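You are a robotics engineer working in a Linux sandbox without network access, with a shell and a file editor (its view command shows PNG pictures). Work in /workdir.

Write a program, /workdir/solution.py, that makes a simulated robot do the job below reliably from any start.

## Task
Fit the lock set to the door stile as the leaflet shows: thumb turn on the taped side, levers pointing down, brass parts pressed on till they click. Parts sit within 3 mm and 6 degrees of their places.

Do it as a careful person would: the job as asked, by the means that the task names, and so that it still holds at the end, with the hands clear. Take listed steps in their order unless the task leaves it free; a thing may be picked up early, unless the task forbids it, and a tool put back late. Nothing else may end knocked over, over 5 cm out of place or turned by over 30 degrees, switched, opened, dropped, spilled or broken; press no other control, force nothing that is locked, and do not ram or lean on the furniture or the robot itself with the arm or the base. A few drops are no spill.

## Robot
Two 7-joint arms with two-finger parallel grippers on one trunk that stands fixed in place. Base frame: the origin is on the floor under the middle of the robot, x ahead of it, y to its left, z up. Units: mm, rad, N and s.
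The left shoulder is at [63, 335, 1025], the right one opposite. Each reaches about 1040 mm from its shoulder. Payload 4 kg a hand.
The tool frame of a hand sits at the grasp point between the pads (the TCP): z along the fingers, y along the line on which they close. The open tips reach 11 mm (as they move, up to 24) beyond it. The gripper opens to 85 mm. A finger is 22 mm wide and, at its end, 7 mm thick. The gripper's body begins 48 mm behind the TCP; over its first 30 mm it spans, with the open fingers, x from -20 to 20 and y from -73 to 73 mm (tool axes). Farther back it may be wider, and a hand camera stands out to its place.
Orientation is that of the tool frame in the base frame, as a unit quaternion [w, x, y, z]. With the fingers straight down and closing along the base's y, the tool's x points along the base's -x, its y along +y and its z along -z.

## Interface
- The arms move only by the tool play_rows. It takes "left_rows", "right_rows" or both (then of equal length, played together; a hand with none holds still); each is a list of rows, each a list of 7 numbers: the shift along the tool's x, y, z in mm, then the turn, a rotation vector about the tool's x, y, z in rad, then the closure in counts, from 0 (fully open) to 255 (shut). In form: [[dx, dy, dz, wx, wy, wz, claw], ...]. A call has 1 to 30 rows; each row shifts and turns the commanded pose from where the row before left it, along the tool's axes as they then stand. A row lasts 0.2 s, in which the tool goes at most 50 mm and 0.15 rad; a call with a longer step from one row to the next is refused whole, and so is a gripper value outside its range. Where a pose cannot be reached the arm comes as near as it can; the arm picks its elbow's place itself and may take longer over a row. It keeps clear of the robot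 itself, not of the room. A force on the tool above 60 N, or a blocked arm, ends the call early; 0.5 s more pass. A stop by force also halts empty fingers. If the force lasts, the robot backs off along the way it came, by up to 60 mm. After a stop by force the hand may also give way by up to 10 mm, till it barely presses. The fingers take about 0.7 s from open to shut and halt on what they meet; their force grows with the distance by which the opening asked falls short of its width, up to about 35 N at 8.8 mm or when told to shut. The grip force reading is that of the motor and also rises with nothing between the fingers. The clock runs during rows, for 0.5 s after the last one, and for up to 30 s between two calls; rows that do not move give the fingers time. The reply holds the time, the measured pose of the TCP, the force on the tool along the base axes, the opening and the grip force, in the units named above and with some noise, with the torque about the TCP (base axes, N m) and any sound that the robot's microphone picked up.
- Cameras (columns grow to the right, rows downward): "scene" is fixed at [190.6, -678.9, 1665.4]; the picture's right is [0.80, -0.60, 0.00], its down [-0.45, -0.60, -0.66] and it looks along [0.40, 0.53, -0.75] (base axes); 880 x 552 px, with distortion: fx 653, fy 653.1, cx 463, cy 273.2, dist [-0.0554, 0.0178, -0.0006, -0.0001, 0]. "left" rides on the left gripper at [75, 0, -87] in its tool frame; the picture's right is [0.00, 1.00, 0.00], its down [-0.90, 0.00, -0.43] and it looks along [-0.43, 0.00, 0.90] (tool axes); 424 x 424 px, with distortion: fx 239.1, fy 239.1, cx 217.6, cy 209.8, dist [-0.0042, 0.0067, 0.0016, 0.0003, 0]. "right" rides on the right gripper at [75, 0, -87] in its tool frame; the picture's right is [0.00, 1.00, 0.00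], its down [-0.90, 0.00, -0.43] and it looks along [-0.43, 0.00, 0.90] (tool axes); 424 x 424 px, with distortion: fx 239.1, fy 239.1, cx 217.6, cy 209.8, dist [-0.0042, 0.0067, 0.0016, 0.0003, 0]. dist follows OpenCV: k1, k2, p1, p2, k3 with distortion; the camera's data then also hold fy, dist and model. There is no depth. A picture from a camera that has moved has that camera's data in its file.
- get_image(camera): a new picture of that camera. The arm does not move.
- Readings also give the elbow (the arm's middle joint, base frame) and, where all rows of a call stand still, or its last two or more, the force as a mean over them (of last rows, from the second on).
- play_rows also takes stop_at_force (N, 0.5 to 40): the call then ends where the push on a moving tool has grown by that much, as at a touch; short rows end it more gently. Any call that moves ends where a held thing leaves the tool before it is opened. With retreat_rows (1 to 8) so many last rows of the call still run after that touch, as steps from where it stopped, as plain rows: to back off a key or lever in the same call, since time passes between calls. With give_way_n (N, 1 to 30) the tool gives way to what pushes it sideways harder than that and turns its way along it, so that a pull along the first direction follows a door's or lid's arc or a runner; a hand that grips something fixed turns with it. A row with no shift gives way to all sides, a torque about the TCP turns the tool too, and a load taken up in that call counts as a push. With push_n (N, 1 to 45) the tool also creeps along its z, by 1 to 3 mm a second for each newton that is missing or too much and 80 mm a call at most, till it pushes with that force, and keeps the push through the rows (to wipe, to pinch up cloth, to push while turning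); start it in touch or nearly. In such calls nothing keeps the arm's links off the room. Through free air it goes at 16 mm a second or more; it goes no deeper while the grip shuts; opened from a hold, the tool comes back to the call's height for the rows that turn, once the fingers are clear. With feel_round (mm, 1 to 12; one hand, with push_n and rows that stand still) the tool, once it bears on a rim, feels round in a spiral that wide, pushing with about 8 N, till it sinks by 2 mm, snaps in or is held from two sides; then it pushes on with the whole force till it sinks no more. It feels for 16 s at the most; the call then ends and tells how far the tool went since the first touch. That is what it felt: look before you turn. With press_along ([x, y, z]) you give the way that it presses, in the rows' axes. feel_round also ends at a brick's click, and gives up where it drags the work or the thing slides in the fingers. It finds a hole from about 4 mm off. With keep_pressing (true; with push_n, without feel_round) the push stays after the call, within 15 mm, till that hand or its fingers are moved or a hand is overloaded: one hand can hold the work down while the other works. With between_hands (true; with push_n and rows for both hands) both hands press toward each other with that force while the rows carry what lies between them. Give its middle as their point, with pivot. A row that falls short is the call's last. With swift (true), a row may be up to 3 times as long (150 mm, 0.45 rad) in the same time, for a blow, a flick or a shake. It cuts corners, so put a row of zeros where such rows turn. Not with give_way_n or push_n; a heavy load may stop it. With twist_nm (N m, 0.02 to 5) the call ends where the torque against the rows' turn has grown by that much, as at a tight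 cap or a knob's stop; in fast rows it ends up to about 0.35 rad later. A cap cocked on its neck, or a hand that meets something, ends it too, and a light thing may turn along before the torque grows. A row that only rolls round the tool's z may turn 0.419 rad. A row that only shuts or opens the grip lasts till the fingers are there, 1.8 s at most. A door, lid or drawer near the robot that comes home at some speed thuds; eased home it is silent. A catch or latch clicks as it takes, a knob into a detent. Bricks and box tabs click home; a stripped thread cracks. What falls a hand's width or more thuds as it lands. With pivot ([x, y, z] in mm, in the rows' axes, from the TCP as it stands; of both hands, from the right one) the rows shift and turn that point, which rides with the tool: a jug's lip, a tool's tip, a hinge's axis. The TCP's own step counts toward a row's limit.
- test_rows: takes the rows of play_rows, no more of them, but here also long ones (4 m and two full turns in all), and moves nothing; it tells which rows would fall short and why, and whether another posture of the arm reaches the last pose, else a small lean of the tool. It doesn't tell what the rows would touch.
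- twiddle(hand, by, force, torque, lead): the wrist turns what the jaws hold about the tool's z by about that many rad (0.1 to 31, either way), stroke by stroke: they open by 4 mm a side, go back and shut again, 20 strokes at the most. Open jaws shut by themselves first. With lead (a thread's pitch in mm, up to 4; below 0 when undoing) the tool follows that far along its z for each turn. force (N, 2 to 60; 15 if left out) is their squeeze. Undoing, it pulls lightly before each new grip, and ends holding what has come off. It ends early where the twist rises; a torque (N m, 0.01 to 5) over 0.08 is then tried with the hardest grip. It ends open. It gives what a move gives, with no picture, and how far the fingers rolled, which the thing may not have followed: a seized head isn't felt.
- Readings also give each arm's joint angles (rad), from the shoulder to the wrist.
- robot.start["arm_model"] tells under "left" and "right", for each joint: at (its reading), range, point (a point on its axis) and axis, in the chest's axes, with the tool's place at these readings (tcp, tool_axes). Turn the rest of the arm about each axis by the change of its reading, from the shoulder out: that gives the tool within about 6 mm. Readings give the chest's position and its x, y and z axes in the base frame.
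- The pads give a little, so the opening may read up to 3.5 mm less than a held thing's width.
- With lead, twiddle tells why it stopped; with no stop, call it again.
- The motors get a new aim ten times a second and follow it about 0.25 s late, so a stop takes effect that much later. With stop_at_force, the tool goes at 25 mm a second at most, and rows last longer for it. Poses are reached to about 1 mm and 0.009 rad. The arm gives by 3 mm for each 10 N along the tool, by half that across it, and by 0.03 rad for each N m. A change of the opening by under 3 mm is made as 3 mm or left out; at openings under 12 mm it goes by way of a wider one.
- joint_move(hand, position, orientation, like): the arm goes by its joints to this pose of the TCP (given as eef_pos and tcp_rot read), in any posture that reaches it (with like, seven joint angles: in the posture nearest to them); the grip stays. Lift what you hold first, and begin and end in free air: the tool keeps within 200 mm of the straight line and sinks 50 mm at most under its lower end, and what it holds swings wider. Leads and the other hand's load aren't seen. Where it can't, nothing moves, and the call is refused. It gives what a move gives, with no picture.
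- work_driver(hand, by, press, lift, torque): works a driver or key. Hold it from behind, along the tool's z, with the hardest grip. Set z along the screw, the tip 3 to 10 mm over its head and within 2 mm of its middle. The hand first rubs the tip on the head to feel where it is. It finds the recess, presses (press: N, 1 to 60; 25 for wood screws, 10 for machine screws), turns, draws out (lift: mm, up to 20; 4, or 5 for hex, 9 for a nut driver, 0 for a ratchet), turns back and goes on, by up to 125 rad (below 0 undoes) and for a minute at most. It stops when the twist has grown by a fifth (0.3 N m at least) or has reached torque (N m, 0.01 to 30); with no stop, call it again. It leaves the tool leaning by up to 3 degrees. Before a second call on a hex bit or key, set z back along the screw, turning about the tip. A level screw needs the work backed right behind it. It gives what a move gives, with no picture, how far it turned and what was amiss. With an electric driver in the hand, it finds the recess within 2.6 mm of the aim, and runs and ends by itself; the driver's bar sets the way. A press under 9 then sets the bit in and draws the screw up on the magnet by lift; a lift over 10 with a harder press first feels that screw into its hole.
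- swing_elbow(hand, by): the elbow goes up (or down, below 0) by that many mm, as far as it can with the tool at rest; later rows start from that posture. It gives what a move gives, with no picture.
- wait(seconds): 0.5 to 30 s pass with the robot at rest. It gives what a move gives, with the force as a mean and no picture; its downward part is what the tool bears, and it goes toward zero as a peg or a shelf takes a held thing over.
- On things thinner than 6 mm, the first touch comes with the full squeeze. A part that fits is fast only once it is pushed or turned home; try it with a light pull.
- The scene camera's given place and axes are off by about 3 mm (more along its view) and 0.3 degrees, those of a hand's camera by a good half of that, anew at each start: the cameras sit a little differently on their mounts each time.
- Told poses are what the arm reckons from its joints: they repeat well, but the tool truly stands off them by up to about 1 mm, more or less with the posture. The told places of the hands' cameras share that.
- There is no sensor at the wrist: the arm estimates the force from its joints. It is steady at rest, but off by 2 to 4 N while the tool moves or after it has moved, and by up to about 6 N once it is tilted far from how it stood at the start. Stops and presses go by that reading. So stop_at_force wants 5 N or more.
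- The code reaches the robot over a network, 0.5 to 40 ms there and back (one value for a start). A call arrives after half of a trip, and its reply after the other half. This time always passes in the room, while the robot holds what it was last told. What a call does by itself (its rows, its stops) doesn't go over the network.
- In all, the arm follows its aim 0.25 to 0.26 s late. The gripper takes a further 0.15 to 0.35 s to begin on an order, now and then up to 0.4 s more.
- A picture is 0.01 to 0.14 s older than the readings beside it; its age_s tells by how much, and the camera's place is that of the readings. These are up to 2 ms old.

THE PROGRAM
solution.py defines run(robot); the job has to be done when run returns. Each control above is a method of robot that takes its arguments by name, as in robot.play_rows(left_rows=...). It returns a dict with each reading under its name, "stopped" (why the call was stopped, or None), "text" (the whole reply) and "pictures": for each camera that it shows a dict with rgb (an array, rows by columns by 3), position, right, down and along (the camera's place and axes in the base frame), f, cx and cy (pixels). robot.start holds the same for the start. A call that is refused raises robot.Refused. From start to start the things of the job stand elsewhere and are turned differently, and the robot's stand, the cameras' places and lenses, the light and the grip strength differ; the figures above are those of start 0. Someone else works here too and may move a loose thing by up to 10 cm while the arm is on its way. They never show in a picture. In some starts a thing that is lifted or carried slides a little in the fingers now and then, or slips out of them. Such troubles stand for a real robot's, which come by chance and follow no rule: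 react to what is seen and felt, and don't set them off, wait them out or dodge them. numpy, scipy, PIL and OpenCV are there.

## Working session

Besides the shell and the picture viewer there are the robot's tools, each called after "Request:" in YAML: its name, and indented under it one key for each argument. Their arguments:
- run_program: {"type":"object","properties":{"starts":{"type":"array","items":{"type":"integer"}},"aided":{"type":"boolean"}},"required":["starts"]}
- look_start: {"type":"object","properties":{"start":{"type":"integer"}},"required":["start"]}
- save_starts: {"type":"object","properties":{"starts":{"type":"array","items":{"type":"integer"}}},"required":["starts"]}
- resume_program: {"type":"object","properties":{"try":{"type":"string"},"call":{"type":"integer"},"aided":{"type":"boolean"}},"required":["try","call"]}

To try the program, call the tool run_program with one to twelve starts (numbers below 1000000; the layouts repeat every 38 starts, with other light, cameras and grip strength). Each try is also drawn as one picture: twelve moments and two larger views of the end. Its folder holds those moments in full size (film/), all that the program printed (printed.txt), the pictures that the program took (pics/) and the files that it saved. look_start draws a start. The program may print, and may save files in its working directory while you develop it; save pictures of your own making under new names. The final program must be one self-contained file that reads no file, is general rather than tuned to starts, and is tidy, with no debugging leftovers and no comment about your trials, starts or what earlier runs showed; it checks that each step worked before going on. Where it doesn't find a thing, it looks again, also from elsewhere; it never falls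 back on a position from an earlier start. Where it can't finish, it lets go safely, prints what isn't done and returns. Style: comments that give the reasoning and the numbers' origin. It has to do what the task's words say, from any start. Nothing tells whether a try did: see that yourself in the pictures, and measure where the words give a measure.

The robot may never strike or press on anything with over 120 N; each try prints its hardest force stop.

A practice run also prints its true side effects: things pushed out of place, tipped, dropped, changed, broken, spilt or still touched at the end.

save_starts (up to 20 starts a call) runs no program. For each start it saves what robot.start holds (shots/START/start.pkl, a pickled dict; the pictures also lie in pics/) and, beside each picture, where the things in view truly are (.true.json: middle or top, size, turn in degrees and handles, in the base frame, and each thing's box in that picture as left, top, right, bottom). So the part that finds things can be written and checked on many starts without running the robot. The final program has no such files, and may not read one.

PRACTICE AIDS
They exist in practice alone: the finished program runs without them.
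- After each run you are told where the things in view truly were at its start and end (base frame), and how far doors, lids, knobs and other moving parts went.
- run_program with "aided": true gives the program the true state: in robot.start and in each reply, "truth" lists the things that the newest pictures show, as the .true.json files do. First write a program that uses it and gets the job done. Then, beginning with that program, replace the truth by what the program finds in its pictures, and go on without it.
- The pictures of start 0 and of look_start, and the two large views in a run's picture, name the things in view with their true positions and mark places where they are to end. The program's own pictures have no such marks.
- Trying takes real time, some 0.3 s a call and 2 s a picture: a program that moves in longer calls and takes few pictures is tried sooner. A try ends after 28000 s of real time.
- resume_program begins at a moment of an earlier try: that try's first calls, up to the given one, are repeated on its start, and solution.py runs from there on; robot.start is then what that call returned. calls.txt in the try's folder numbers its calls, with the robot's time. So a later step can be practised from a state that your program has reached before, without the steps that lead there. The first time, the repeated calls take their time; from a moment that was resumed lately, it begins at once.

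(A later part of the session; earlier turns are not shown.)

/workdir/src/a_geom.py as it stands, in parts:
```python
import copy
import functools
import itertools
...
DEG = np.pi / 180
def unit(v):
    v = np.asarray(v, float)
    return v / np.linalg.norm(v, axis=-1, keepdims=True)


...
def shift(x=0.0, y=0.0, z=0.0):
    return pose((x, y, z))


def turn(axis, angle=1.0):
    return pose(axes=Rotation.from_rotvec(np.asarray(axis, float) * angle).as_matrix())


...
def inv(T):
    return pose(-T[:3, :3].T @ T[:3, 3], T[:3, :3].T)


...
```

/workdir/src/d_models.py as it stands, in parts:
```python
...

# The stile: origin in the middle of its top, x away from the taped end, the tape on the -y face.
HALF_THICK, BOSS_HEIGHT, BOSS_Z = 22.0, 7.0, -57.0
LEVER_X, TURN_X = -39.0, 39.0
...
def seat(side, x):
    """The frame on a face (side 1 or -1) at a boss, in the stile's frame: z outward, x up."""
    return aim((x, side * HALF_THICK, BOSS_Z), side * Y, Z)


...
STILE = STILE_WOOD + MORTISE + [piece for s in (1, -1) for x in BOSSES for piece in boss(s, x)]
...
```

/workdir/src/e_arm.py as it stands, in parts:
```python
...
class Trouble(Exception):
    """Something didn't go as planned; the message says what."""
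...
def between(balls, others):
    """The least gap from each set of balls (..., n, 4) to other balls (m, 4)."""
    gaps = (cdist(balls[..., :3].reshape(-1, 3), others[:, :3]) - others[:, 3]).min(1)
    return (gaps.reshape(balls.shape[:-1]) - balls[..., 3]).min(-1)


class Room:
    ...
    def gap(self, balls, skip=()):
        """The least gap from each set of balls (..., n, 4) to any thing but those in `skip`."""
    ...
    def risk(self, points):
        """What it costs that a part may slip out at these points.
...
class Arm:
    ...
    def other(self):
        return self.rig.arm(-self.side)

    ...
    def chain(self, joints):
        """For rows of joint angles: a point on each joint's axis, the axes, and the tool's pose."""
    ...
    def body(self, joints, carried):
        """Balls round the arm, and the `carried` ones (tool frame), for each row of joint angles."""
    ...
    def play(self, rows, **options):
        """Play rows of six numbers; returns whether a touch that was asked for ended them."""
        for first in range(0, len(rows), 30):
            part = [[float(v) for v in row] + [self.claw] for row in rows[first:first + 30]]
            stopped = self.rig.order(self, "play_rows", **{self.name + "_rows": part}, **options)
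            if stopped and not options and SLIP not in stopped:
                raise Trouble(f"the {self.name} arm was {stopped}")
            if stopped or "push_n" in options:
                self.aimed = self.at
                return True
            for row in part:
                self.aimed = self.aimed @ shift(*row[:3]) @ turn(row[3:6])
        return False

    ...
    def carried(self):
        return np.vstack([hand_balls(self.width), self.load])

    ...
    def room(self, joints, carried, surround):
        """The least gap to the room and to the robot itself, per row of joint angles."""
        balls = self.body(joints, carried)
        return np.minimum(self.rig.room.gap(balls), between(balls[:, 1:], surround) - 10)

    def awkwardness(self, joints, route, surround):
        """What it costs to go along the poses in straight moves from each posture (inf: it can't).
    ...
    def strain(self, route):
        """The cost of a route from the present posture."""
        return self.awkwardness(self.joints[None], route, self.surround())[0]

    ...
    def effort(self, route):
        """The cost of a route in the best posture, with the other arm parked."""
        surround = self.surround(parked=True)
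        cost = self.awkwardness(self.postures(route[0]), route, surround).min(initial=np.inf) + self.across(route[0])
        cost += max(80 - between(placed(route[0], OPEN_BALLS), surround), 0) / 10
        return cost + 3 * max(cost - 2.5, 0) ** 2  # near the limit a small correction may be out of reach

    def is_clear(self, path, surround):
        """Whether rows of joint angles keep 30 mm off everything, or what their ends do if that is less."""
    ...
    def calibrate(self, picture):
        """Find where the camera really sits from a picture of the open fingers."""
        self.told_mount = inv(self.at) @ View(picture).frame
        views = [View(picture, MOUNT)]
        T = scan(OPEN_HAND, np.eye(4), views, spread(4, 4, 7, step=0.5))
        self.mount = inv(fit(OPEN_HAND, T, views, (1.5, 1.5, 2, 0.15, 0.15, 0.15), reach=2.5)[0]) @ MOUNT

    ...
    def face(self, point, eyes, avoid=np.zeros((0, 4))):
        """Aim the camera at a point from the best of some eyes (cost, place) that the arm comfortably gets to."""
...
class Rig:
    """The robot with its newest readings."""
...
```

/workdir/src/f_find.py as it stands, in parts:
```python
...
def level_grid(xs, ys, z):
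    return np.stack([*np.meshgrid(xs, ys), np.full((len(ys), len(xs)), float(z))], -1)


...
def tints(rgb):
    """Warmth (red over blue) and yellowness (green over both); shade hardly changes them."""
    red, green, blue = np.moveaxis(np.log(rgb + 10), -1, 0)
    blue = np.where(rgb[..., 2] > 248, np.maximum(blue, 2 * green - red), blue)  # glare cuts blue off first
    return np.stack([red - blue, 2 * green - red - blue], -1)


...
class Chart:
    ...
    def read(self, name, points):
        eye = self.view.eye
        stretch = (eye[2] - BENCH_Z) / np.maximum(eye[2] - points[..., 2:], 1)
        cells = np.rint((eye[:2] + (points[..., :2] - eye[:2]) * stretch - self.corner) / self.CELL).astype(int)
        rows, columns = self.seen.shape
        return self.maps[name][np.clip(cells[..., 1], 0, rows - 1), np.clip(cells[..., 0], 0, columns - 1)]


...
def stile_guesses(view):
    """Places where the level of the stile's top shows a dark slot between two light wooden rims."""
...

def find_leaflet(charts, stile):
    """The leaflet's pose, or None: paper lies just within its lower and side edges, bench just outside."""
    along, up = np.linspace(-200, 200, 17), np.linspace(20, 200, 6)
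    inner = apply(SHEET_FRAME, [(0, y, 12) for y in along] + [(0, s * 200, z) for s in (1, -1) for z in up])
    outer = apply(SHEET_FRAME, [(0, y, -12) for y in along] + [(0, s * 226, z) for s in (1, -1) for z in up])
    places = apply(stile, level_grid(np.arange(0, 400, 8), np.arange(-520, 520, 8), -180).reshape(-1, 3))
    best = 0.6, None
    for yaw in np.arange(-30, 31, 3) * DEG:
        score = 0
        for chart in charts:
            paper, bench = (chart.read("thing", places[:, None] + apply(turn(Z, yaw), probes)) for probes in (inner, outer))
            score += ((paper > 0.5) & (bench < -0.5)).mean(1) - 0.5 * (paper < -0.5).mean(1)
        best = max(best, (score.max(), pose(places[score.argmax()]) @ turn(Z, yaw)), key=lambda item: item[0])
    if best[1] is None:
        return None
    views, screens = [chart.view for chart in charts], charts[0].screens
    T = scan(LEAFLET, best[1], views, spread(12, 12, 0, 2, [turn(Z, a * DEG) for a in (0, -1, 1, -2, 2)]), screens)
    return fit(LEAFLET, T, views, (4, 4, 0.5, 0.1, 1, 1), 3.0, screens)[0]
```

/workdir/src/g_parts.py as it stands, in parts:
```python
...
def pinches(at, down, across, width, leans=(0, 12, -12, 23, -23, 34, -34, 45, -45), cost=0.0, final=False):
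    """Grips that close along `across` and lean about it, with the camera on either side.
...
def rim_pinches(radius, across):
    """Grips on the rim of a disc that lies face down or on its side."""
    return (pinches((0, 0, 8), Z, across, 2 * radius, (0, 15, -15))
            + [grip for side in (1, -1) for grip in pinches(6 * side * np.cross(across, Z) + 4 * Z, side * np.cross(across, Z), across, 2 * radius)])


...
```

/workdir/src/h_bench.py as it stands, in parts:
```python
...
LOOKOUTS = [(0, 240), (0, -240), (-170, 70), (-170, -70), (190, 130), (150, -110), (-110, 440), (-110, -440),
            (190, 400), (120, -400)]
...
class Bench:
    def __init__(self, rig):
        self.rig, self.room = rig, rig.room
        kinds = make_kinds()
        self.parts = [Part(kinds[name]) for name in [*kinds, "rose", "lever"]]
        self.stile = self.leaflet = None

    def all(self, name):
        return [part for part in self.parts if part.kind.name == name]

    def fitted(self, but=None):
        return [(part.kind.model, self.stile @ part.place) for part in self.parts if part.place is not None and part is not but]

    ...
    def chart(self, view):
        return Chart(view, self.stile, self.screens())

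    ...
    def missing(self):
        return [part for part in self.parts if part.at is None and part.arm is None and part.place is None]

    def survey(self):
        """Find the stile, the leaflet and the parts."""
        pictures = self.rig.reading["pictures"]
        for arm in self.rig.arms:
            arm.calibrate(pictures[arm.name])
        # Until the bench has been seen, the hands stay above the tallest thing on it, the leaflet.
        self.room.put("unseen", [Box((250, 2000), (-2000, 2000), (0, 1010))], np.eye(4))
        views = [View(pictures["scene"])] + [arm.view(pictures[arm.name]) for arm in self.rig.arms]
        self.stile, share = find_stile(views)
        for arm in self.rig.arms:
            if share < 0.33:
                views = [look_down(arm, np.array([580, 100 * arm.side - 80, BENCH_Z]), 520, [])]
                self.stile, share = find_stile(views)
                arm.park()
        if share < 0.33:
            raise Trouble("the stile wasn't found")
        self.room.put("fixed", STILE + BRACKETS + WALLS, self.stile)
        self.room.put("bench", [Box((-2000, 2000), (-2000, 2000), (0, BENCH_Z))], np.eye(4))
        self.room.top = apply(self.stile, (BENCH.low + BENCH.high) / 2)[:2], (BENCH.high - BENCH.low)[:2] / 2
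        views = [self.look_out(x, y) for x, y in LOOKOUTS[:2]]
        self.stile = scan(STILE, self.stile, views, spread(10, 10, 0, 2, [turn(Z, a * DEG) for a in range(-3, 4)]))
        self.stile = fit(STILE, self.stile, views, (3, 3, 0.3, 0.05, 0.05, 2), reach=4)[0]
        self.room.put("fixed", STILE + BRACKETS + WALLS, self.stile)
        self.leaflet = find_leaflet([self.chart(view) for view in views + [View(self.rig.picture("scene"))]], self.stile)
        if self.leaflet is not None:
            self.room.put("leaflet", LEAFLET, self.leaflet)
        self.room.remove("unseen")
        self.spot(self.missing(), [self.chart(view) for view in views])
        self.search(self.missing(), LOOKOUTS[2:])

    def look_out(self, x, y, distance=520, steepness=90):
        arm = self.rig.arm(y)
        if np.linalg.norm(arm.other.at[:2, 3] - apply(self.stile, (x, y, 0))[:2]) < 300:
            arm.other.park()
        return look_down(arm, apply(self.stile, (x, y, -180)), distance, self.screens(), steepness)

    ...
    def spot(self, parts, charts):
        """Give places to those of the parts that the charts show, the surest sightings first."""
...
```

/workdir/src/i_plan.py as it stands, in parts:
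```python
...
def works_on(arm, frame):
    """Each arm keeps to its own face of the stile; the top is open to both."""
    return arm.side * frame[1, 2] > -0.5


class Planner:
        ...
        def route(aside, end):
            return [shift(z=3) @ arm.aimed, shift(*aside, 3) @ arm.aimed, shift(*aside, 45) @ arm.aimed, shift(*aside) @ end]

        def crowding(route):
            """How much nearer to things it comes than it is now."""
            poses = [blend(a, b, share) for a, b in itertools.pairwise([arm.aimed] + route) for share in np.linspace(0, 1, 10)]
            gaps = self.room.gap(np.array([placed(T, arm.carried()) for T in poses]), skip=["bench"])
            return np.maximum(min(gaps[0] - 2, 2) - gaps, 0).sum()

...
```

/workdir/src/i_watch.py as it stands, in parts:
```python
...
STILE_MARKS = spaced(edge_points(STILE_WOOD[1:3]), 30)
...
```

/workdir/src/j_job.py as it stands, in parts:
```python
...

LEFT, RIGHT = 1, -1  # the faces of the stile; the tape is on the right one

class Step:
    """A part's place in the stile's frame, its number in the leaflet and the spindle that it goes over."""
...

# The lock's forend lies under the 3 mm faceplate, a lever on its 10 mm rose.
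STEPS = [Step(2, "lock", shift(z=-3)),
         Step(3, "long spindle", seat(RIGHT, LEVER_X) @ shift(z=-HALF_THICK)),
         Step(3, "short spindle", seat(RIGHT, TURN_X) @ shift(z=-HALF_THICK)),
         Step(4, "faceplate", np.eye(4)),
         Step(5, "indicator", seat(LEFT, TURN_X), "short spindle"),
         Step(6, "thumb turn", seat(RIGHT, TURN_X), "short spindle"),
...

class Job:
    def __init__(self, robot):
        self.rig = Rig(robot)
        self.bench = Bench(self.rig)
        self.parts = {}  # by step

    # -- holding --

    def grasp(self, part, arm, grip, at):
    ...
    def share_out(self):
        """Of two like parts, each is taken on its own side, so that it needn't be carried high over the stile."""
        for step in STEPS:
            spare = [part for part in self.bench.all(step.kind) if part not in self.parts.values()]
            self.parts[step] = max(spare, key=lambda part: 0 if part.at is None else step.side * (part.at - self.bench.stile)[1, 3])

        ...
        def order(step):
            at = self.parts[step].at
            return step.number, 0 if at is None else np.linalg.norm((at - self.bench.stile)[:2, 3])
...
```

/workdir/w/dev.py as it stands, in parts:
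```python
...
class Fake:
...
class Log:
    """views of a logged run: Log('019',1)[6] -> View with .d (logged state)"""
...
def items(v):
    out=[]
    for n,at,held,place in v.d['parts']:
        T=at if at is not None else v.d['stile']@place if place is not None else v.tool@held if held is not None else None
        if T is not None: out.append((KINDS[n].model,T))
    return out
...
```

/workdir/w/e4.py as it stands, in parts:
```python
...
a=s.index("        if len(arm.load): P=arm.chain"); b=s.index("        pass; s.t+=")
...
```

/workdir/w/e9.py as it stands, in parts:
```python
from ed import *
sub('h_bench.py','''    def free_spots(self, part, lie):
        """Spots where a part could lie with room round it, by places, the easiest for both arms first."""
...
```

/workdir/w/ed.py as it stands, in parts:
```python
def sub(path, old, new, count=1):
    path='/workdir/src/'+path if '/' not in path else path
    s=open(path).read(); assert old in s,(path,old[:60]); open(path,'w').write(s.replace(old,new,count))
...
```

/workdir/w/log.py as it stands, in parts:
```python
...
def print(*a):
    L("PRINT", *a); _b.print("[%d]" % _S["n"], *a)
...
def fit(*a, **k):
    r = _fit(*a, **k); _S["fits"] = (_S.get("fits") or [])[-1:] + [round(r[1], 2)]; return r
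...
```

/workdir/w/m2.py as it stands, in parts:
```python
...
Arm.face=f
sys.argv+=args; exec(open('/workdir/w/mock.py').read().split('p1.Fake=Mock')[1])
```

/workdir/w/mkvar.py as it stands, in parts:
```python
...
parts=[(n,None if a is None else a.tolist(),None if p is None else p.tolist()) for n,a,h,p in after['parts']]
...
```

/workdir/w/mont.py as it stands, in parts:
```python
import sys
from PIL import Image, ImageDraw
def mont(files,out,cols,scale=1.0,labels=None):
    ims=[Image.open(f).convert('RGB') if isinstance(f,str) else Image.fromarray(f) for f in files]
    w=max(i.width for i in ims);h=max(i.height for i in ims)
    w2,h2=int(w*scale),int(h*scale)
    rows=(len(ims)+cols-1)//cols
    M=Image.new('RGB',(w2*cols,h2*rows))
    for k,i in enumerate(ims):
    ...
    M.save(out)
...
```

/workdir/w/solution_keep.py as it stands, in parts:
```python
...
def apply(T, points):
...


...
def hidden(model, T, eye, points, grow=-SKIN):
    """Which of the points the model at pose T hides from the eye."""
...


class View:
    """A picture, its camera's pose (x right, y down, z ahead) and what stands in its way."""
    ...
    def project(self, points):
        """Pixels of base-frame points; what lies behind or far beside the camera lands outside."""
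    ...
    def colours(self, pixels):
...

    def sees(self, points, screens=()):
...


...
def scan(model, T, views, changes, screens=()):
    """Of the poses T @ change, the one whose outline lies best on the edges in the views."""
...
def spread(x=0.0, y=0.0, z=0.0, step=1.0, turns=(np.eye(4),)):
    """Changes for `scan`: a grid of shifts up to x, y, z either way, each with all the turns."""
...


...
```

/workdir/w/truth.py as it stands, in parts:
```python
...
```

```bash
cd /workdir && awk 'length($0) > 128 {print FILENAME": "FNR": "length($0)": "$0}' src/*.py; cat > w/unused.py <<'EOF'
import ast,glob,re,collections
src=''.join(open(f).read() for f in sorted(glob.glob('/workdir/src/[a-z]_*.py')))
t=ast.parse(src); defs=set(); uses=collections.Counter()
for n in ast.walk(t):
    if isinstance(n,(ast.FunctionDef,ast.ClassDef)): defs.add(n.name)
    elif isinstance(n,ast.Name): (defs.add(n.id) if isinstance(n.ctx,ast.Store) else uses.update([n.id]))
    elif isinstance(n,ast.Attribute): (defs.add(n.attr) if isinstance(n.ctx,ast.Store) else uses.update([n.attr]))
    elif isinstance(n,ast.alias): defs.add(n.asname or n.name)
print('unused',sorted(d for d in defs if not uses[d]))
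for f in ast.walk(t):
    if isinstance(f,ast.FunctionDef):
        loads={n.id for n in ast.walk(f) if isinstance(n,ast.Name) and isinstance(n.ctx,ast.Load)}
        stores={n.id for n in ast.walk(f) if isinstance(n,ast.Name) and isinstance(n.ctx,ast.Store)}|{a.arg for a in f.args.args}
        u=stores-loads-{'_','self'}
        if u: print(f.name,u)
EOF
python w/unused.py; cat > w/tape.py <<'EOF'
from dev import *
for f in sorted(glob.glob('/workdir/runs/05[046]_start*/views.pkl')):
    run,st=f.split('/')[-2].split('_start'); lg=Log(run,st)
    i=next(i for i,d in enumerate(lg.d) if d['stile'] is not None); views=[lg[i],lg[i+1]]; S=lg.d[i+3]['stile']; out=[]
    for side in (1,-1):
        P=apply(S,level_grid(np.arange(-118,-103,3),side*np.arange(9,18,2),0).reshape(-1,3))
        out.append([(round(float(np.median(tints(v.colours(v.project(P[None])))[...,0])),2),int(v.sees(P).sum())) for v in views])
    print(run,st,i,out)
EOF
cd w; python tape.py
```

```text
src/e_arm.py: 321: 137:         return np.vstack([columns, behind, self.other.parked if parked else self.other.body(self.other.joints, self.other.carried())[0]])
src/e_arm.py: 373: 131:         """Postures in free air to go by: those it came by, above or behind the `ends`, just over the stile, and strewn between."""
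src/e_arm.py: 441: 132:             if self.awkwardness(path[-1][None], route, surround)[0] < costs.min() + 0.4 and self.is_clear(np.array(path), surround):
src/f_find.py: 155: 136:                 found.append(fit(self.model, T, [chart.view], (2, 2, max(askew, 0.7), askew, askew, 5), max(askew, 3.0), chart.screens))
src/g_parts.py: 125: 149:             + [grip for side in (1, -1) for grip in pinches(6 * side * np.cross(across, Z) + 4 * Z, side * np.cross(across, Z), across, 2 * radius)])
src/i_plan.py: 131: 132:             return crowding(route) + min(arm.strain(route), 20) + gap(*route[:2])[0] / 30 + tight + self.room.risk(route[-1][:3, 3])
src/i_plan.py: 165: 133:         options += [(cost + arm.effort(route) + 0.2 * gap(arm.at, route[0])[1] + 0.5 * (gap(arm.at, route[0])[0] > 200), arm, button)
src/i_watch.py: 35: 131:     costs = [4 * (1 - merit(unit(eye - middle))) + 3 * (1 - share) + 2 * hidden(*hand, eye, apply(bench.stile, STILE_MARKS)).mean()
src/i_watch.py: 84: 131:         place, screens = stile @ part.place, [hand] + [(model, sunk @ T) for model, T in [(STILE, stile), *bench.fitted(but=part)]]
src/j_job.py: 245: 133:         cant = min((pivot @ turn(X, angle * DEG) @ inv(pivot) for angle in (9, -9)), key=lambda cant: arm.strain([arm.aimed @ cant]))
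src/j_job.py: 326: 132:             self.parts[step] = max(spare, key=lambda part: 0 if part.at is None else step.side * (part.at - self.bench.stile)[1, 3])
unused ['_', '__init__', 'run']
edges {'eye', 'i'}
hides {'grow', 'eye'}
edges {'eye'}
edges {'eye'}
050 524 2 [[(0.06, 25), (0.11, 25)], [(-0.74, 25), (-0.85, 25)]]
050 526 2 [[(0.13, 25), (-0.01, 25)], [(-0.79, 25), (-0.72, 25)]]
050 534 2 [[(-0.0, 25), (0.13, 25)], [(-0.63, 25), (-0.77, 25)]]
050 536 2 [[(-0.1, 25), (0.23, 25)], [(-0.67, 25), (-0.76, 25)]]
050 537 2 [[(0.05, 25), (0.12, 25)], [(-0.81, 25), (-0.89, 25)]]
050 538 2 [[(-0.0, 25), (0.12, 25)], [(-0.59, 25), (-0.65, 25)]]
050 539 2 [[(-0.01, 25), (0.19, 25)], [(-0.45, 25), (-0.7, 25)]]
050 540 2 [[(-0.03, 25), (0.14, 25)], [(-0.47, 25), (-0.81, 25)]]
050 541 2 [[(0.28, 0), (0.25, 25)], [(0.28, 0), (-0.75, 25)]]
050 542 2 [[(0.04, 25), (0.11, 25)], [(-0.81, 25), (-0.98, 25)]]
050 543 2 [[(0.01, 25), (0.13, 25)], [(-0.78, 22), (-0.94, 25)]]
050 544 2 [[(0.06, 25), (0.18, 25)], [(-0.5, 22), (-0.91, 25)]]
054 545 2 [[(-0.03, 25), (0.14, 25)], [(-0.78, 25), (-0.74, 25)]]
054 546 2 [[(0.12, 25), (0.16, 25)], [(-0.82, 25), (-0.79, 25)]]
054 547 2 [[(0.1, 25), (0.1, 25)], [(-0.63, 25), (-0.84, 25)]]
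054 548 2 [[(0.08, 25), (0.0, 25)], [(-0.81, 25), (-0.85, 25)]]
054 549 2 [[(0.24, 0), (0.15, 25)], [(0.24, 0), (-0.78, 25)]]
054 550 2 [[(0.1, 25), (0.13, 25)], [(-0.9, 25), (-0.84, 25)]]
054 551 2 [[(0.0, 25), (-1.1, 0)], [(-0.92, 25), (-1.1, 0)]]
054 552 2 [[(0.06, 25), (0.21, 25)], [(-0.7, 25), (-0.78, 25)]]
054 553 2 [[(-0.0, 25), (-0.0, 25)], [(-0.6, 25), (-0.66, 25)]]
054 554 2 [[(0.0, 25), (0.17, 25)], [(-0.61, 25), (-0.71, 25)]]
054 555 2 [[(0.04, 25), (0.08, 25)], [(-0.55, 25), (-0.77, 25)]]
054 556 2 [[(0.07, 25), (0.15, 25)], [(-0.84, 25), (-0.86, 25)]]
056 557 2 [[(0.27, 0), (0.11, 25)], [(0.27, 0), (-0.89, 25)]]
056 558 2 [[(0.06, 25), (0.21, 25)], [(-0.78, 25), (-0.83, 25)]]
056 559 2 [[(0.16, 25), (0.08, 25)], [(-0.65, 25), (-0.73, 25)]]
056 560 2 [[(-0.0, 25), (0.1, 25)], [(-0.62, 25), (-0.87, 25)]]
056 561 2 [[(0.09, 25), (0.23, 25)], [(-0.66, 25), (-0.71, 25)]]
056 562 2 [[(0.09, 25), (0.16, 25)], [(-0.88, 25), (-0.96, 25)]]
056 563 2 [[(0.02, 25), (0.08, 25)], [(-0.58, 25), (-0.88, 25)]]
056 564 2 [[(0.03, 25), (0.1, 25)], [(-0.46, 25), (-0.82, 25)]]
056 565 2 [[(0.02, 25), (0.27, 25)], [(-0.67, 25), (-0.82, 25)]]
056 566 2 [[(0.0, 25), (0.04, 25)], [(-0.79, 25), (-0.82, 25)]]
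056 567 2 [[(0.04, 25), (0.15, 25)], [(-0.56, 25), (-0.68, 25)]]
056 573 2 [[(0.04, 0), (0.19, 25)], [(0.04, 0), (-0.87, 25)]]
```

```bash
cd /workdir/w && grep -n "STEPS" *.py ../src/*.py | grep -v solution_keep | cut -c1-170; cat mock.py | cut -c1-200
```

```text
e10.py:104:            levers = [step.side for step in STEPS if step.kind == "lever" and self.parts[step].place is not None]
e10.py:105:            for step in STEPS:
e10.py:112:sub('j_job.py','''        for _ in range(3 * len(STEPS)):
e10.py:116:''','''        for _ in range(2 * len(STEPS)):
e10.py:122:sub('j_job.py','''    undone = [step.title for step in STEPS if step not in job.parts or not job.parts[step].done]
e10.py:123:    print("Not done: " + ", ".join(undone) if undone else "The lock set is fitted.")''','''    undone = [step.title for step in STEPS if step not in job.parts 
e20.py:124:sub(J, "range(2 * len(STEPS))", "range(3 * len(STEPS))")
e4.py:13:        for step in STEPS:
ga.py:10:pl=Planner(b,p,STEPS[1].place); r=pl.pick(p.at); print(r and (r[0],r[1].name,p.kind.grips.index(r[2]),r[3][:3,3]))
lev.py:5:    for s in STEPS[:8]: b.forget(job.parts[s]); b.fix(job.parts[s],s.place)
lev.py:6:    for s in STEPS[8:]:
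mkvar.py:23:    for step in STEPS[:{idx}]: job.parts[step].done = True
mkvar.py:24:    step = STEPS[{idx}]; part = job.parts[step]
p2.py:2:job=layout(5); b=job.bench; job.share_out(); step=STEPS[5]; part=job.parts[step]; pl=Planner(b,part,step.place)
slack.py:5:    first = step.title == "indicator" or (step.kind == "lever" and not all(self.parts[s].done for s in STEPS))
t2.py:8:    for s in STEPS:
t4.py:11:    for s in STEPS[:-1]: b.forget(job.parts[s]); b.fix(job.parts[s],s.place); job.parts[s].done=True
t4.py:12:    part=job.parts[STEPS[-1]]; b.lay(part,part.kind.lies[li],pose((587,-185,740))@turn(Z,12*DEG)); print(b.stile[:3,3])
t4.py:13:    job.do(STEPS[-1])
var.py:15:    for step in STEPS[:9]: job.parts[step].done = True
var.py:16:    step = STEPS[9]; part = job.parts[step]
../src/j_job.py:18:STEPS = [Step(2, "lock", shift(z=-3)),
../src/j_job.py:268:                     for other in STEPS)
../src/j_job.py:324:        for step in STEPS:
../src/j_job.py:334:        return min((step for step in STEPS if not self.parts[step].done), key=order, default=None)
../src/j_job.py:377:            levers = [step.side for step in STEPS if step.kind == "lever" and self.parts[step].place is not None]
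../src/j_job.py:378:            for step in STEPS:
../src/j_job.py:421:        for _ in range(2 * len(STEPS)):
../src/j_job.py:429:    undone = [step.title for step in STEPS if step not in job.parts or not job.parts[step].done]
# kinematic mock: whole job without vision, to catch planning errors
import p1, dev, sys, time
from dev import *
class Mock(Fake):
    def bind(s,job): s.job=job; s.rig=job.rig; s.cmd={a.name:a.at for a in s.rig.arms}; s.t=0; s.n=0; s.low=1e9; s.want=None; s.stat={}
    def out(s,heard=None): r=s.rig.reading; r['stopped']=None; r['heard']=heard; r['time']=s.t; s.n+=1; return r
    def put(s,arm,q):
        a=arm.aimed; setj(arm,q); arm.aimed=a
    def play_rows(s,left_rows=None,right_rows=None,**o):
        arm=s.rig.arms[0 if left_rows else 1]; rows=left_rows or right_rows
        for r in rows:
            assert np.linalg.norm(r[:3])<=50 and np.linalg.norm(r[3:6])<=.15
            s.cmd[arm.name]=T=s.cmd[arm.name]@shift(*r[:3])@turn(r[3:6])
            q,ok=arm.follow(arm.joints[None],T)
            if not ok[0]: print('   !! row falls short',arm.name,T[:3,3],q[0])
            s.put(arm,q[0]); s.t+=.2
            if len(arm.load) and np.linalg.norm(r[:3])>1:
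                k=[p.kind.name for p in s.job.bench.parts if p.arm is arm][0][:2]; z=s.stat.setdefault(k,[0,0,0]); z[1]+=.2; z[2]+=.2*s.rig.room.risk(T[:3,3])
        s.t+=.5; w=85*(1-rows[-1][6]/255)
        if rows[-1][6]==255: w=s.want.get(arm.name,0) if s.want else 0
        s.rig.reading[arm.name+'_gripper_width']=w
        return s.out('snap' if o.get('stop_at_force',0)>19 else None)
    def joint_move(s,hand,position,orientation,like):
        arm=s.rig.arms[hand=='right']
        if len(arm.load):
            P=arm.chain(np.linspace(arm.joints,like,12))[2][:,:3,3]; k=[p.kind.name for p in s.job.bench.parts if p.arm is arm][0][:2]; dt=3*np.abs(arm.joints-like).max()
            r=s.stat.setdefault(k,[0,0,0]); r[0]=max(r[0],P[:,2].max()-740); r[1]+=dt; r[2]+=dt*s.rig.room.risk(P).mean()
            if os.environ.get('H') and s.rig.room.risk(P).mean()*dt>3: print('  ',k,hand,arm.joints.round(1),'->',np.round(like,1),(P[0]-s.job.bench.stile[:3,3]).round(),(P[-1]-s.job.bench.stile[:3,3]
        pass; s.t+=3*np.abs(arm.joints-like).max()+.5; s.put(arm,np.array(like)); s.cmd[hand]=qpose(position,orientation); return s.out()
    def get_image(s,camera):
        arm=s.rig.arms[camera=='right']; C=arm.at@MOUNT; p=dict(s.start0['pictures'][camera]); p.update(position=C[:3,3],right=C[:3,0],along=C[:3,2]); return {'pictures':{camera:p}}
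dev.fit=lambda m,T,*a,**k:(T,.6); dev.scan=lambda m,T,*a,**k:T
dev.is_brass=lambda *a:True
Bench.refresh=lambda *a,**k:None
_g=Job.grasp
def g(s,part,arm,grip,at): s.rig.robot.want[arm.name]=grip.width; _g(s,part,arm,grip,at)
Job.grasp=g
_l=Job.let_go
def l(s,arm,w): s.rig.robot.want[arm.name]=0; _l(s,arm,w)
Job.let_go=l
_w=dev.watch
def w(bench,arm,part,at,merit,tools):
    _w(bench,arm,part,at,merit,tools); e=(arm.at@arm.mount)[:3,3]; m=apply(at,part.kind.balls[:,:3]).mean(0)
    if os.environ.get('V') or merit(unit(e-m))<.6: print('   watch',arm.name,part.kind.name,'held' if part.arm else 'fitted','merit %.2f'%merit(unit(e-m)),unit(e-m))
dev.watch=w
p1.Fake=Mock
for st in map(int,sys.argv[1:]):
    t=time.time(); job=p1.layout(st); r=job.rig.robot; r.start0=dict(r.start); r.bind(job); r.want={}
    for a in job.rig.arms: r.put(a,a.joints); a.aimed=a.haven=a.at; r.cmd[a.name]=a.at
    job.share_out()
    try:
        while job.next_step():
            s=job.next_step()
            if job.parts[s].at is None: job.bench.fix(job.parts[s],s.place); job.parts[s].done=True; continue
            job.do(s)
        for a in job.rig.arms: a.park()
    except Trouble as e: print('STOP',e)
    print(st,'sim %.0f cpu %.0f'%(r.t,time.time()-t),' '.join('%s:%.0f/%.0f/%.0f'%(k,*v) for k,v in r.stat.items()),flush=True)
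```

```bash
cd /workdir/w && python - <<'EOF'
from ed import *
sub('a_geom.py', 'import copy\n', '''"""Fit a mortise lock set to a door stile, in the order of its leaflet.

Lock, spindles, faceplate, indicator, thumb turn, roses and levers all go the same way:

1. The part is found on the bench by its colour and measured by its edges, once more just
   before the fingers shut, as someone may have moved it.
2. It is gripped so that it can go straight in.  Where the bench allows no such grip, it is
   passed to the other hand, or put down and taken again.
3. The other hand's camera measures how it sits in the fingers; that hand then backs the
   spindle over which the part slides.
4. It is pressed till it clicks, and looked at from the side before the next step begins.

A part that slips out or comes loose is searched for and fitted again.
"""

import copy
''')

# the taped side is seen, not assumed
sub('f_find.py', '''def find_leaflet(''', '''def taped_side(views, stile):
    """The face (1: left, -1: right) from which the blue tape laps onto the top; wood is warmer by 0.5 or more."""
    probes = apply(stile, [level_grid((-116, -111, -106), side * np.array([10, 13, 16]), 0).reshape(-1, 3) for side in (1, -1)])
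    for view in views:
        left, right = np.median(tints(view.colours(view.project(probes)))[..., 0], axis=1)
        if view.sees(probes).all() and abs(left - right) > 0.25:
            return 1 if left < right else -1
    raise Trouble("the tape wasn't found")


def find_leaflet(''')
sub('h_bench.py', 'self.stile = self.leaflet = None', 'self.stile = self.taped = self.leaflet = None')
sub('h_bench.py', '"""Find the stile, the leaflet and the parts."""', '"""Find the stile, its tape, the leaflet and the parts."""')
sub('h_bench.py', '''        self.spot(self.missing(), [self.chart(view) for view in views])
''', '''        self.taped = taped_side(itertools.chain(views, (self.look_out(x, y, 420) for x, y in LOOKOUTS[2:4])), self.stile)
        self.spot(self.missing(), [self.chart(view) for view in views])
''')
sub('d_models.py', "# The stile: origin in the middle of its top, x away from the taped end, the tape on the -y face.",
    "# The stile: origin in the middle of its top, x away from the taped end, y to the robot's left.")
sub('j_job.py', "LEFT, RIGHT = 1, -1  # the faces of the stile; the tape is on the right one", "LEFT, RIGHT = 1, -1  # the faces of the stile")
between('j_job.py', "# The lock's forend lies under", "class Job:", '''def make_steps(taped):
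    """The lock's forend lies under the 3 mm faceplate, a lever on its 10 mm rose."""
    return [Step(2, "lock", shift(z=-3)),
            Step(3, "long spindle", seat(RIGHT, LEVER_X) @ shift(z=-HALF_THICK)),
            Step(3, "short spindle", seat(RIGHT, TURN_X) @ shift(z=-HALF_THICK)),
            Step(4, "faceplate", np.eye(4)),
            Step(5, "indicator", seat(-taped, TURN_X), "short spindle"),
            Step(6, "thumb turn", seat(taped, TURN_X), "short spindle"),
            Step(7, "right rose", seat(RIGHT, LEVER_X), "long spindle"),
            Step(7, "left rose", seat(LEFT, LEVER_X), "long spindle"),
            Step(8, "right lever", seat(RIGHT, LEVER_X) @ shift(z=10), "long spindle"),
            Step(8, "left lever", seat(LEFT, LEVER_X) @ shift(z=10), "long spindle")]


''')
sub('j_job.py', "                     for other in STEPS)", "                     for other in self.parts)")
sub('j_job.py', '''        for step in STEPS:
            spare = [part for part in self.bench.all(step.kind) if part not in self.parts.values()]
            self.parts[step] = max(spare, key=lambda part: 0 if part.at is None else step.side * (part.at - self.bench.stile)[1, 3])
''', '''        def leftward(part):
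            return 0 if part.at is None else (part.at - self.bench.stile)[1, 3]

        for step in make_steps(self.bench.taped):
            spare = [part for part in self.bench.all(step.kind) if part not in self.parts.values()]
            self.parts[step] = max(spare, key=lambda part: step.side * leftward(part))
''')
sub('j_job.py', "return min((step for step in STEPS if not self.parts[step].done), key=order, default=None)",
    "return min((step for step, part in self.parts.items() if not part.done), key=order, default=None)")
sub('j_job.py', '''            levers = [step.side for step in STEPS if step.kind == "lever" and self.parts[step].place is not None]
            for step in STEPS:
                if spindle and step.over == spindle and not (step.kind == "rose" and step.side in levers):
                    self.parts[step].pressed = self.parts[step].done = False
                    self.parts[step].misses = 0
''', '''            levers = [step.side for step, part in self.parts.items() if step.kind == "lever" and part.place is not None]
            for step, part in self.parts.items():
                if spindle and step.over == spindle and not (step.kind == "rose" and step.side in levers):
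                    part.pressed, part.done, part.misses = False, False, 0
''')
sub('j_job.py', "        for _ in range(2 * len(STEPS)):\n", "        for _ in range(2 * len(job.parts)):  # a step comes up again if its part has come loose\n")
sub('j_job.py', "    undone = [step.title for step in STEPS if step not in job.parts or not job.parts[step].done]\n",
    '''    undone = [step.title for step, part in job.parts.items() if not part.done] if job.parts else ["all steps"]\n''')
sub('j_job.py', '''        cant = min((pivot @ turn(X, angle * DEG) @ inv(pivot) for angle in (9, -9)), key=lambda cant: arm.strain([arm.aimed @ cant]))
''', '''        cants = [pivot @ turn(X, angle * DEG) @ inv(pivot) for angle in (9, -9)]
        cant = min(cants, key=lambda cant: arm.strain([arm.aimed @ cant]))
''')

# long lines
sub('e_arm.py', '''        return np.vstack([columns, behind, self.other.parked if parked else self.other.body(self.other.joints, self.other.carried())[0]])
''', '''        other = self.other.parked if parked else self.other.body(self.other.joints, self.other.carried())[0]
        return np.vstack([columns, behind, other])
''')
sub('e_arm.py', '''"""Postures in free air to go by: those it came by, above or behind the `ends`, just over the stile, and strewn between."""''',
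 '''"""Postures in free air to go by: those it came by, above or behind the `ends`, just over the
        stile, and strewn between."""''')
sub('e_arm.py', '''            if self.awkwardness(path[-1][None], route, surround)[0] < costs.min() + 0.4 and self.is_clear(np.array(path), surround):
''', '''            easy = self.awkwardness(path[-1][None], route, surround)[0] < costs.min() + 0.4
            if easy and self.is_clear(np.array(path), surround):
''')
sub('f_find.py', '''                found.append(fit(self.model, T, [chart.view], (2, 2, max(askew, 0.7), askew, askew, 5), max(askew, 3.0), chart.screens))
''', '''                slack = (2, 2, max(askew, 0.7), askew, askew, 5)
                found.append(fit(self.model, T, [chart.view], slack, max(askew, 3.0), chart.screens))
''')
sub('g_parts.py', '''    return (pinches((0, 0, 8), Z, across, 2 * radius, (0, 15, -15))
            + [grip for side in (1, -1) for grip in pinches(6 * side * np.cross(across, Z) + 4 * Z, side * np.cross(across, Z), across, 2 * radius)])
''', '''    downs = [side * np.cross(across, Z) for side in (1, -1)]
    return (pinches((0, 0, 8), Z, across, 2 * radius, (0, 15, -15))
            + [grip for down in downs for grip in pinches(6 * down + 4 * Z, down, across, 2 * radius)])
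''')
sub('i_plan.py', '''            return crowding(route) + min(arm.strain(route), 20) + gap(*route[:2])[0] / 30 + tight + self.room.risk(route[-1][:3, 3])
''', '''            detour = gap(*route[:2])[0] / 30
            return crowding(route) + min(arm.strain(route), 20) + detour + tight + self.room.risk(route[-1][:3, 3])
''')
sub('i_plan.py', '''        options += [(cost + arm.effort(route) + 0.2 * gap(arm.at, route[0])[1] + 0.5 * (gap(arm.at, route[0])[0] > 200), arm, button)
                    for arm in bench.rig.arms if works_on(arm, frame) and np.isfinite(cost)]
''', '''        for arm in bench.rig.arms:
            if works_on(arm, frame) and np.isfinite(cost):
                length, angle = gap(arm.at, route[0])
                options.append((cost + arm.effort(route) + 0.2 * angle + 0.5 * (length > 200), arm, button))
''')
sub('i_watch.py', '''    costs = [4 * (1 - merit(unit(eye - middle))) + 3 * (1 - share) + 2 * hidden(*hand, eye, apply(bench.stile, STILE_MARKS)).mean()
''', '''    # What counts, by weight: the line of sight, how much shows of the part and of the stile, nearness, a short way.
    marks = apply(bench.stile, STILE_MARKS)
    costs = [4 * (1 - merit(unit(eye - middle))) + 3 * (1 - share) + 2 * hidden(*hand, eye, marks).mean()
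''')
sub('i_watch.py', '''        place, screens = stile @ part.place, [hand] + [(model, sunk @ T) for model, T in [(STILE, stile), *bench.fitted(but=part)]]
''', '''        screens = [hand] + [(model, sunk @ T) for model, T in [(STILE, stile), *bench.fitted(but=part)]]
        place = stile @ part.place
''')

# a refused row is trouble like any other
sub('e_arm.py', '''            stopped = self.rig.order(self, "play_rows", **{self.name + "_rows": part}, **options)
''', '''            try:
                stopped = self.rig.order(self, "play_rows", **{self.name + "_rows": part}, **options)
            except self.rig.robot.Refused as refusal:
                raise Trouble(f"the {self.name} arm refused a move: {refusal}") from None
''')

# dev tools
sub('/workdir/w/mkvar.py', "    job.share_out()\n", "    b.taped = -1; job.share_out(); STEPS = list(job.parts)\n")
sub('/workdir/w/mock.py', "    job.share_out()\n", "    job.bench.taped = -1; job.share_out()\n")
EOF
python unused.py; cat > tape2.py <<'EOF'
from dev import *
out=[]
for f in sorted(glob.glob('/workdir/runs/05[046]_start*/views.pkl')):
    run,st=f.split('/')[-2].split('_start'); lg=Log(run,st)
    i=next(i for i,d in enumerate(lg.d) if d['stile'] is not None); views=[lg[i],lg[i+1]]; S=lg.d[i+3]['stile']
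    out.append(taped_side(views,S))
print(out)
EOF
python tape2.py; python mock.py 3 31
```

```text
unused ['_', '__init__', 'run']
edges {'i', 'eye'}
hides {'eye', 'grow'}
edges {'eye'}
edges {'eye'}
[-1, -1, -1, -1, -1, -1, -1, -1, -1, -1, -1, -1, -1, -1, -1, -1, -1, -1, -1, -1, -1, -1, -1, -1, -1, -1, -1, -1, -1, -1, -1, -1, -1, -1, -1, -1]
3 sim 1016 cpu 52 lo:350/31/13 sh:146/15/0 fa:278/11/4 in:147/16/0 th:147/15/0 ro:341/44/59 le:153/53/1
31 sim 947 cpu 28 lo:349/29/10 sh:146/16/0 fa:280/12/4 in:136/17/0 th:195/12/0 ro:184/24/0 le:180/52/1
```

```bash
cd /workdir/w && cat > st.py <<'EOF'
from dev import *
out=[]
for f in sorted(glob.glob('/workdir/shots/*/start.pkl'))[:40]:
    rig=Rig(Fake(int(f.split('/')[-2]))); p=rig.reading['pictures']
    for a in rig.arms: a.calibrate(p[a.name])
    views=[View(p['scene'])]+[a.view(p[a.name]) for a in rig.arms]
    changes = spread(24, 6, 0, 2, [turn(Z, a * DEG) for a in (0, -2, 2, -4, 4)])
    r=[fit(STILE, scan(STILE, T, [v], changes), views, (3, 3, 0.3, 0.05, 0.05, 3), reach=4) for v in views for T in stile_guesses(v)]
    b=max(r,key=lambda x:x[1]); wrong=[x[1] for x in r if gap(x[0],b[0])[0]>10]
    out.append((round(b[1],2),round(max(wrong or [0]),2)))
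print(sorted(out)[:6],max(o[1] for o in out))
EOF
time python st.py
```

```text
[(0.37, 0.14), (0.39, 0.15), (0.4, 0.38), (0.42, 0.29), (0.43, 0.11), (0.43, 0.37)] 0.41
real	1m9.096s
user	1m5.231s
sys	0m4.466s
```

```bash
cd /workdir/w && cat > st.py <<'EOF'
from dev import *
out=[]
fs=sorted(glob.glob('/workdir/shots/*/start.pkl')); print(len(fs))
for f in fs:
    st=int(f.split('/')[-2])
    rig=Rig(Fake(st)); p=rig.reading['pictures']
    for a in rig.arms: a.calibrate(p[a.name])
    views=[View(p['scene'])]+[a.view(p[a.name]) for a in rig.arms]
    changes = spread(24, 6, 0, 2, [turn(Z, a * DEG) for a in (0, -2, 2, -4, 4)])
    r=[fit(STILE, scan(STILE, T, [v], changes), views, (3, 3, 0.3, 0.05, 0.05, 3), reach=4) for v in views for T in stile_guesses(v)]
    b=max(r,key=lambda x:x[1]); wrong=[x for x in r if gap(x[0],b[0])[0]>8]
    w=max(wrong,key=lambda x:x[1]) if wrong else None
    if b[1]<0.45 or (w and w[1]>b[1]-0.15): print(st,b[0][:2,3],round(b[1],2),w and ((w[0]-b[0])[:2,3],round(w[1],2)))
EOF
time python st.py; grep -h "survey ->" ../runs/05[046]_start*/log.txt | cut -c20-75 | head -40
```

```text
38
1 [670.21  49.61] 0.43 (array([-5.9, 10.4]), 0.37)
13 [ 668.43 -101.77] 0.43 (array([-219.63,  450.75]), 0.11)
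16 [570.36  50.14] 0.51 (array([-9.3 , -8.51]), 0.41)
2 [617.11 -48.8 ] 0.45 (array([-393.39,  309.51]), 0.16)
21 [570.   -49.72] 0.49 (array([0.22, 9.41]), 0.42)
26 [620.21 -46.91] 0.42 (array([430.12, -81.23]), 0.29)
32 [619.62  50.38] 0.4 (array([-9.46, -8.47]), 0.38)
35 [620.2 -96.5] 0.37 (array([-68.59, 614.69]), 0.14)
37 [617.15 -97.18] 0.39 (array([ 12.46, 693.37]), 0.15)
> [569.9 -51.  920.6] [-0.   0.   0.1] leaflet [ 699.5 -
> [620.7  51.4 921. ] [ 0. -0.  0.] leaflet [ 829.1 -139
> [619.6 -48.7 920.9] [ 0.  -0.   0.1] leaflet [ 834.7 -
> [619.5 -49.1 920.9] [ 0. -0. -0.] leaflet [ 771.7 -243
> [621.4  -1.  921.1] [0.  0.  0.2] leaflet [ 798.9 -306
> [ 672.6 -100.5  920.7] [ 0. -0.  0.] leaflet [ 877.5 -
> [620.2   0.  919.5] [-0.  -0.   0.1] leaflet [ 793.1 -
> [671.7  49.8 918.8] [-0.  -0.   0.2] leaflet [ 871.2 -
> [519.9 -98.3 919.3] [-0.   0.  -0.5] leaflet [ 670.7 -
> [571.8  -0.7 919.3] [ 0.  -0.1  0.2] leaflet [ 743.8 -
> [570.4  50.7 921. ] [-0.   0.   0.1] leaflet [ 706.6 -
> [620.8  -1.8 921.5] [ 0.  -0.   0.1] leaflet [ 720.5 -
> [ 669.9 -101.1  919.6] [-0. -0. -0.] leaflet [ 874.2 -
> [571.  -47.3 920.3] [ 0.  -0.   0.1] leaflet [ 740.2 -
> [570.5  98.4 920.6] [-0.  0. -0.] leaflet [794.3 -95.1
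> [570.9  52.2 918.6] [ 0.  -0.   0.1] leaflet [ 751.7 -
> [ 520.6 -100.   919.7] [-0. -0.  0.] leaflet [ 734.9 -
> [570.1 -99.7 920.2] [0.  0.  0.2] leaflet [ 789.3 -357
> [519.9  48.8 920.2] [-0.  -0.   0.1] leaflet [ 744.6 -
> [569.3 -49.9 920.7] [0. 0. 0.] leaflet [ 779.3 -205.1]
> [570.7 -50.1 920.6] [0. 0. 0.] leaflet [ 790.5 -296.1]
> [671.3 -48.5 919.6] [-0.  0. -0.] leaflet [ 880.1 -218
> [569.6 -97.9 917.5] [ 0.  -0.   0.2] leaflet [ 800.6 -
> [622.3 -50.2 919. ] [-0.  -0.1  0. ] leaflet [ 851.3 -
> [520.1 -49.3 920. ] [ 0.  0. -0.] leaflet [ 709.5 -360
> [621.2 -47.6 918.4] [-0.  -0.   0.1] leaflet [ 859.3 -
> [571.1   0.7 918.8] [ 0.  -0.  -0.1] leaflet [ 792.5 -
> [ 622.2 -100.7  920.9] [-0. -0.  0.] leaflet [ 812.3 -
> [570.2  50.3 920. ] [-0.  -0.  -0.2] leaflet [ 743.6 -
> [571.  -52.1 920. ] [-0.   0.   0.1] leaflet [ 707.  -
> [570.8  96.7 921.2] [ 0.  0. -0.] leaflet [ 724.6 -181
> [620.3  47.5 921. ] [ 0. -0. -0.] leaflet [ 827.1 -135
> [ 620.1 -100.1  919.2] [ 0. -0. -0.] leaflet [ 723.8 -
> [569.1   0.2 917.7] [-0.  -0.  -0.2] leaflet [ 777.1 -
> [622.6 -98.8 920.6] [ 0. -0. -0.] leaflet [ 848.5 -363
> [ 520.3 -302.9  921.6] [ 0.   0.  -0.3] leaflet [ 686.
real	1m8.683s
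user	1m4.910s
sys	0m4.520s
```

```bash
cd /workdir/w && cat > st2.py <<'EOF'
from dev import *
rng=np.random.default_rng(0); out=[]
for f in sorted(glob.glob('/workdir/runs/05[046]_start*/views.pkl')):
    run,st=f.split('/')[-2].split('_start'); lg=Log(run,st)
    i=next(i for i,d in enumerate(lg.d) if d['stile'] is not None); views=[lg[i],lg[i+1]]; S=lg.d[i+3]['stile']; S0=lg.d[i]['stile']
    r=[]
    for d in ((0,0),(-10,-9),(9,11)):
        T=scan(STILE,S0@shift(*d),views,spread(16,16,0,2,[turn(Z,a*DEG) for a in range(-3,4)]))
        T,sh=fit(STILE,T,views,(3,3,0.3,0.05,0.05,2),reach=4); r.append((round(gap(T,S)[0],1),round(sh,2)))
    out.append(r)
print(max(x[0] for r in out for x in r),min(x[1] for r in out for x in r),[r for r in out if max(x[0] for x in r)>1.5])
EOF
time python st2.py
```

```text
41.7 0.18 [[(np.float64(22.9), 0.2), (np.float64(41.7), 0.18), (np.float64(12.8), 0.53)]]
real	0m27.920s
user	0m26.694s
sys	0m2.418s
```

```bash
cd /workdir/w && cat > st3.py <<'EOF'
from dev import *
for f in sorted(glob.glob('/workdir/runs/05[046]_start*/views.pkl')):
    run,st=f.split('/')[-2].split('_start'); lg=Log(run,st)
    i=next(i for i,d in enumerate(lg.d) if d['stile'] is not None); views=[lg[i],lg[i+1]]; S=lg.d[i+3]['stile']; S0=lg.d[i]['stile']
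    r=[]
    for R in (10,16):
        T=scan(STILE,S0,views,spread(R,R,0,2,[turn(Z,a*DEG) for a in range(-3,4)]))
        T,sh=fit(STILE,T,views,(3,3,0.3,0.05,0.05,2),reach=4); r.append((round(float(gap(T,S)[0]),1),round(sh,2)))
    print(run,st,(inv(S)@S0)[:3,3].round(1),r)
EOF
python st3.py
```

```text
050 524 [ 0.1  1.3 -1.8] [(0.0, 0.69), (0.0, 0.69)]
050 526 [-38.9 -22.9  -1.2] [(37.2, 0.18), (22.9, 0.2)]
050 534 [ 3.1 -2.3 -2.1] [(0.0, 0.68), (0.0, 0.68)]
050 536 [ 0.  -1.  -1.4] [(0.0, 0.65), (0.0, 0.65)]
050 537 [-1.4  1.3 -1.6] [(0.0, 0.7), (0.0, 0.7)]
050 538 [-4.6  2.4 -0.6] [(0.0, 0.56), (0.0, 0.56)]
050 539 [-0.2  0.8  0.1] [(0.0, 0.67), (0.0, 0.67)]
050 540 [-0.3  4.   0.8] [(0.0, 0.71), (0.0, 0.71)]
050 541 [ 3.4 -2.4 -0.3] [(0.0, 0.65), (0.0, 0.65)]
050 542 [-3.2  2.4  1.1] [(0.0, 0.71), (0.0, 0.71)]
050 543 [ 5.6  2.2 -0.4] [(0.0, 0.64), (0.0, 0.64)]
050 544 [ 7.6  1.8 -1.3] [(0.0, 0.67), (0.0, 0.67)]
054 545 [-0.5  1.1 -0.3] [(0.0, 0.74), (0.0, 0.74)]
054 546 [-1.6 -2.4 -0.6] [(0.0, 0.67), (0.0, 0.67)]
054 547 [0.7 4.  0.6] [(0.0, 0.74), (0.0, 0.74)]
054 548 [-2.1 -0.8  1.2] [(0.0, 0.67), (0.0, 0.67)]
054 549 [-0.4  0.4 -0.2] [(0.0, 0.63), (0.0, 0.63)]
054 550 [ 0.9  0.  -0. ] [(0.0, 0.68), (0.0, 0.68)]
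054 551 [-0.8  0.4 -0.1] [(0.0, 0.67), (0.0, 0.67)]
054 552 [ 0.2 -0.6 -1.4] [(0.0, 0.75), (0.0, 0.75)]
054 553 [-0.7  0.3 -1.3] [(0.0, 0.68), (0.0, 0.68)]
054 554 [-2.3 -0.1  0.3] [(0.0, 0.66), (0.0, 0.66)]
054 555 [ 0.1 -3.4  2.5] [(0.0, 0.65), (0.0, 0.65)]
054 556 [-2.9  1.4  0.5] [(0.0, 0.74), (0.0, 0.74)]
056 557 [-0.8 -1.2 -0. ] [(0.0, 0.64), (0.0, 0.64)]
056 558 [-1.  -1.6  1.8] [(0.0, 0.66), (0.0, 0.66)]
056 559 [-1.6 -2.5  1.3] [(0.0, 0.59), (0.0, 0.59)]
056 560 [-3.7  1.9 -1.1] [(0.0, 0.72), (0.0, 0.72)]
056 561 [ 0.1 -0.8 -1.2] [(0.0, 0.7), (0.0, 0.7)]
056 562 [-1.8  1.8  0.1] [(0.0, 0.66), (0.0, 0.66)]
056 563 [-1.7  2.3 -1.2] [(0.0, 0.74), (0.0, 0.74)]
056 564 [-0.   2.4 -1.5] [(0.0, 0.68), (0.0, 0.68)]
056 565 [-1.6 -1.5  0.9] [(0.0, 0.62), (0.0, 0.62)]
056 566 [0.4 0.4 1.8] [(0.0, 0.67), (0.0, 0.67)]
056 567 [-3.7 -1.9 -1.1] [(0.0, 0.72), (0.0, 0.72)]
056 573 [-1.6 -0.9  1.3] [(0.0, 0.7), (0.0, 0.7)]
```

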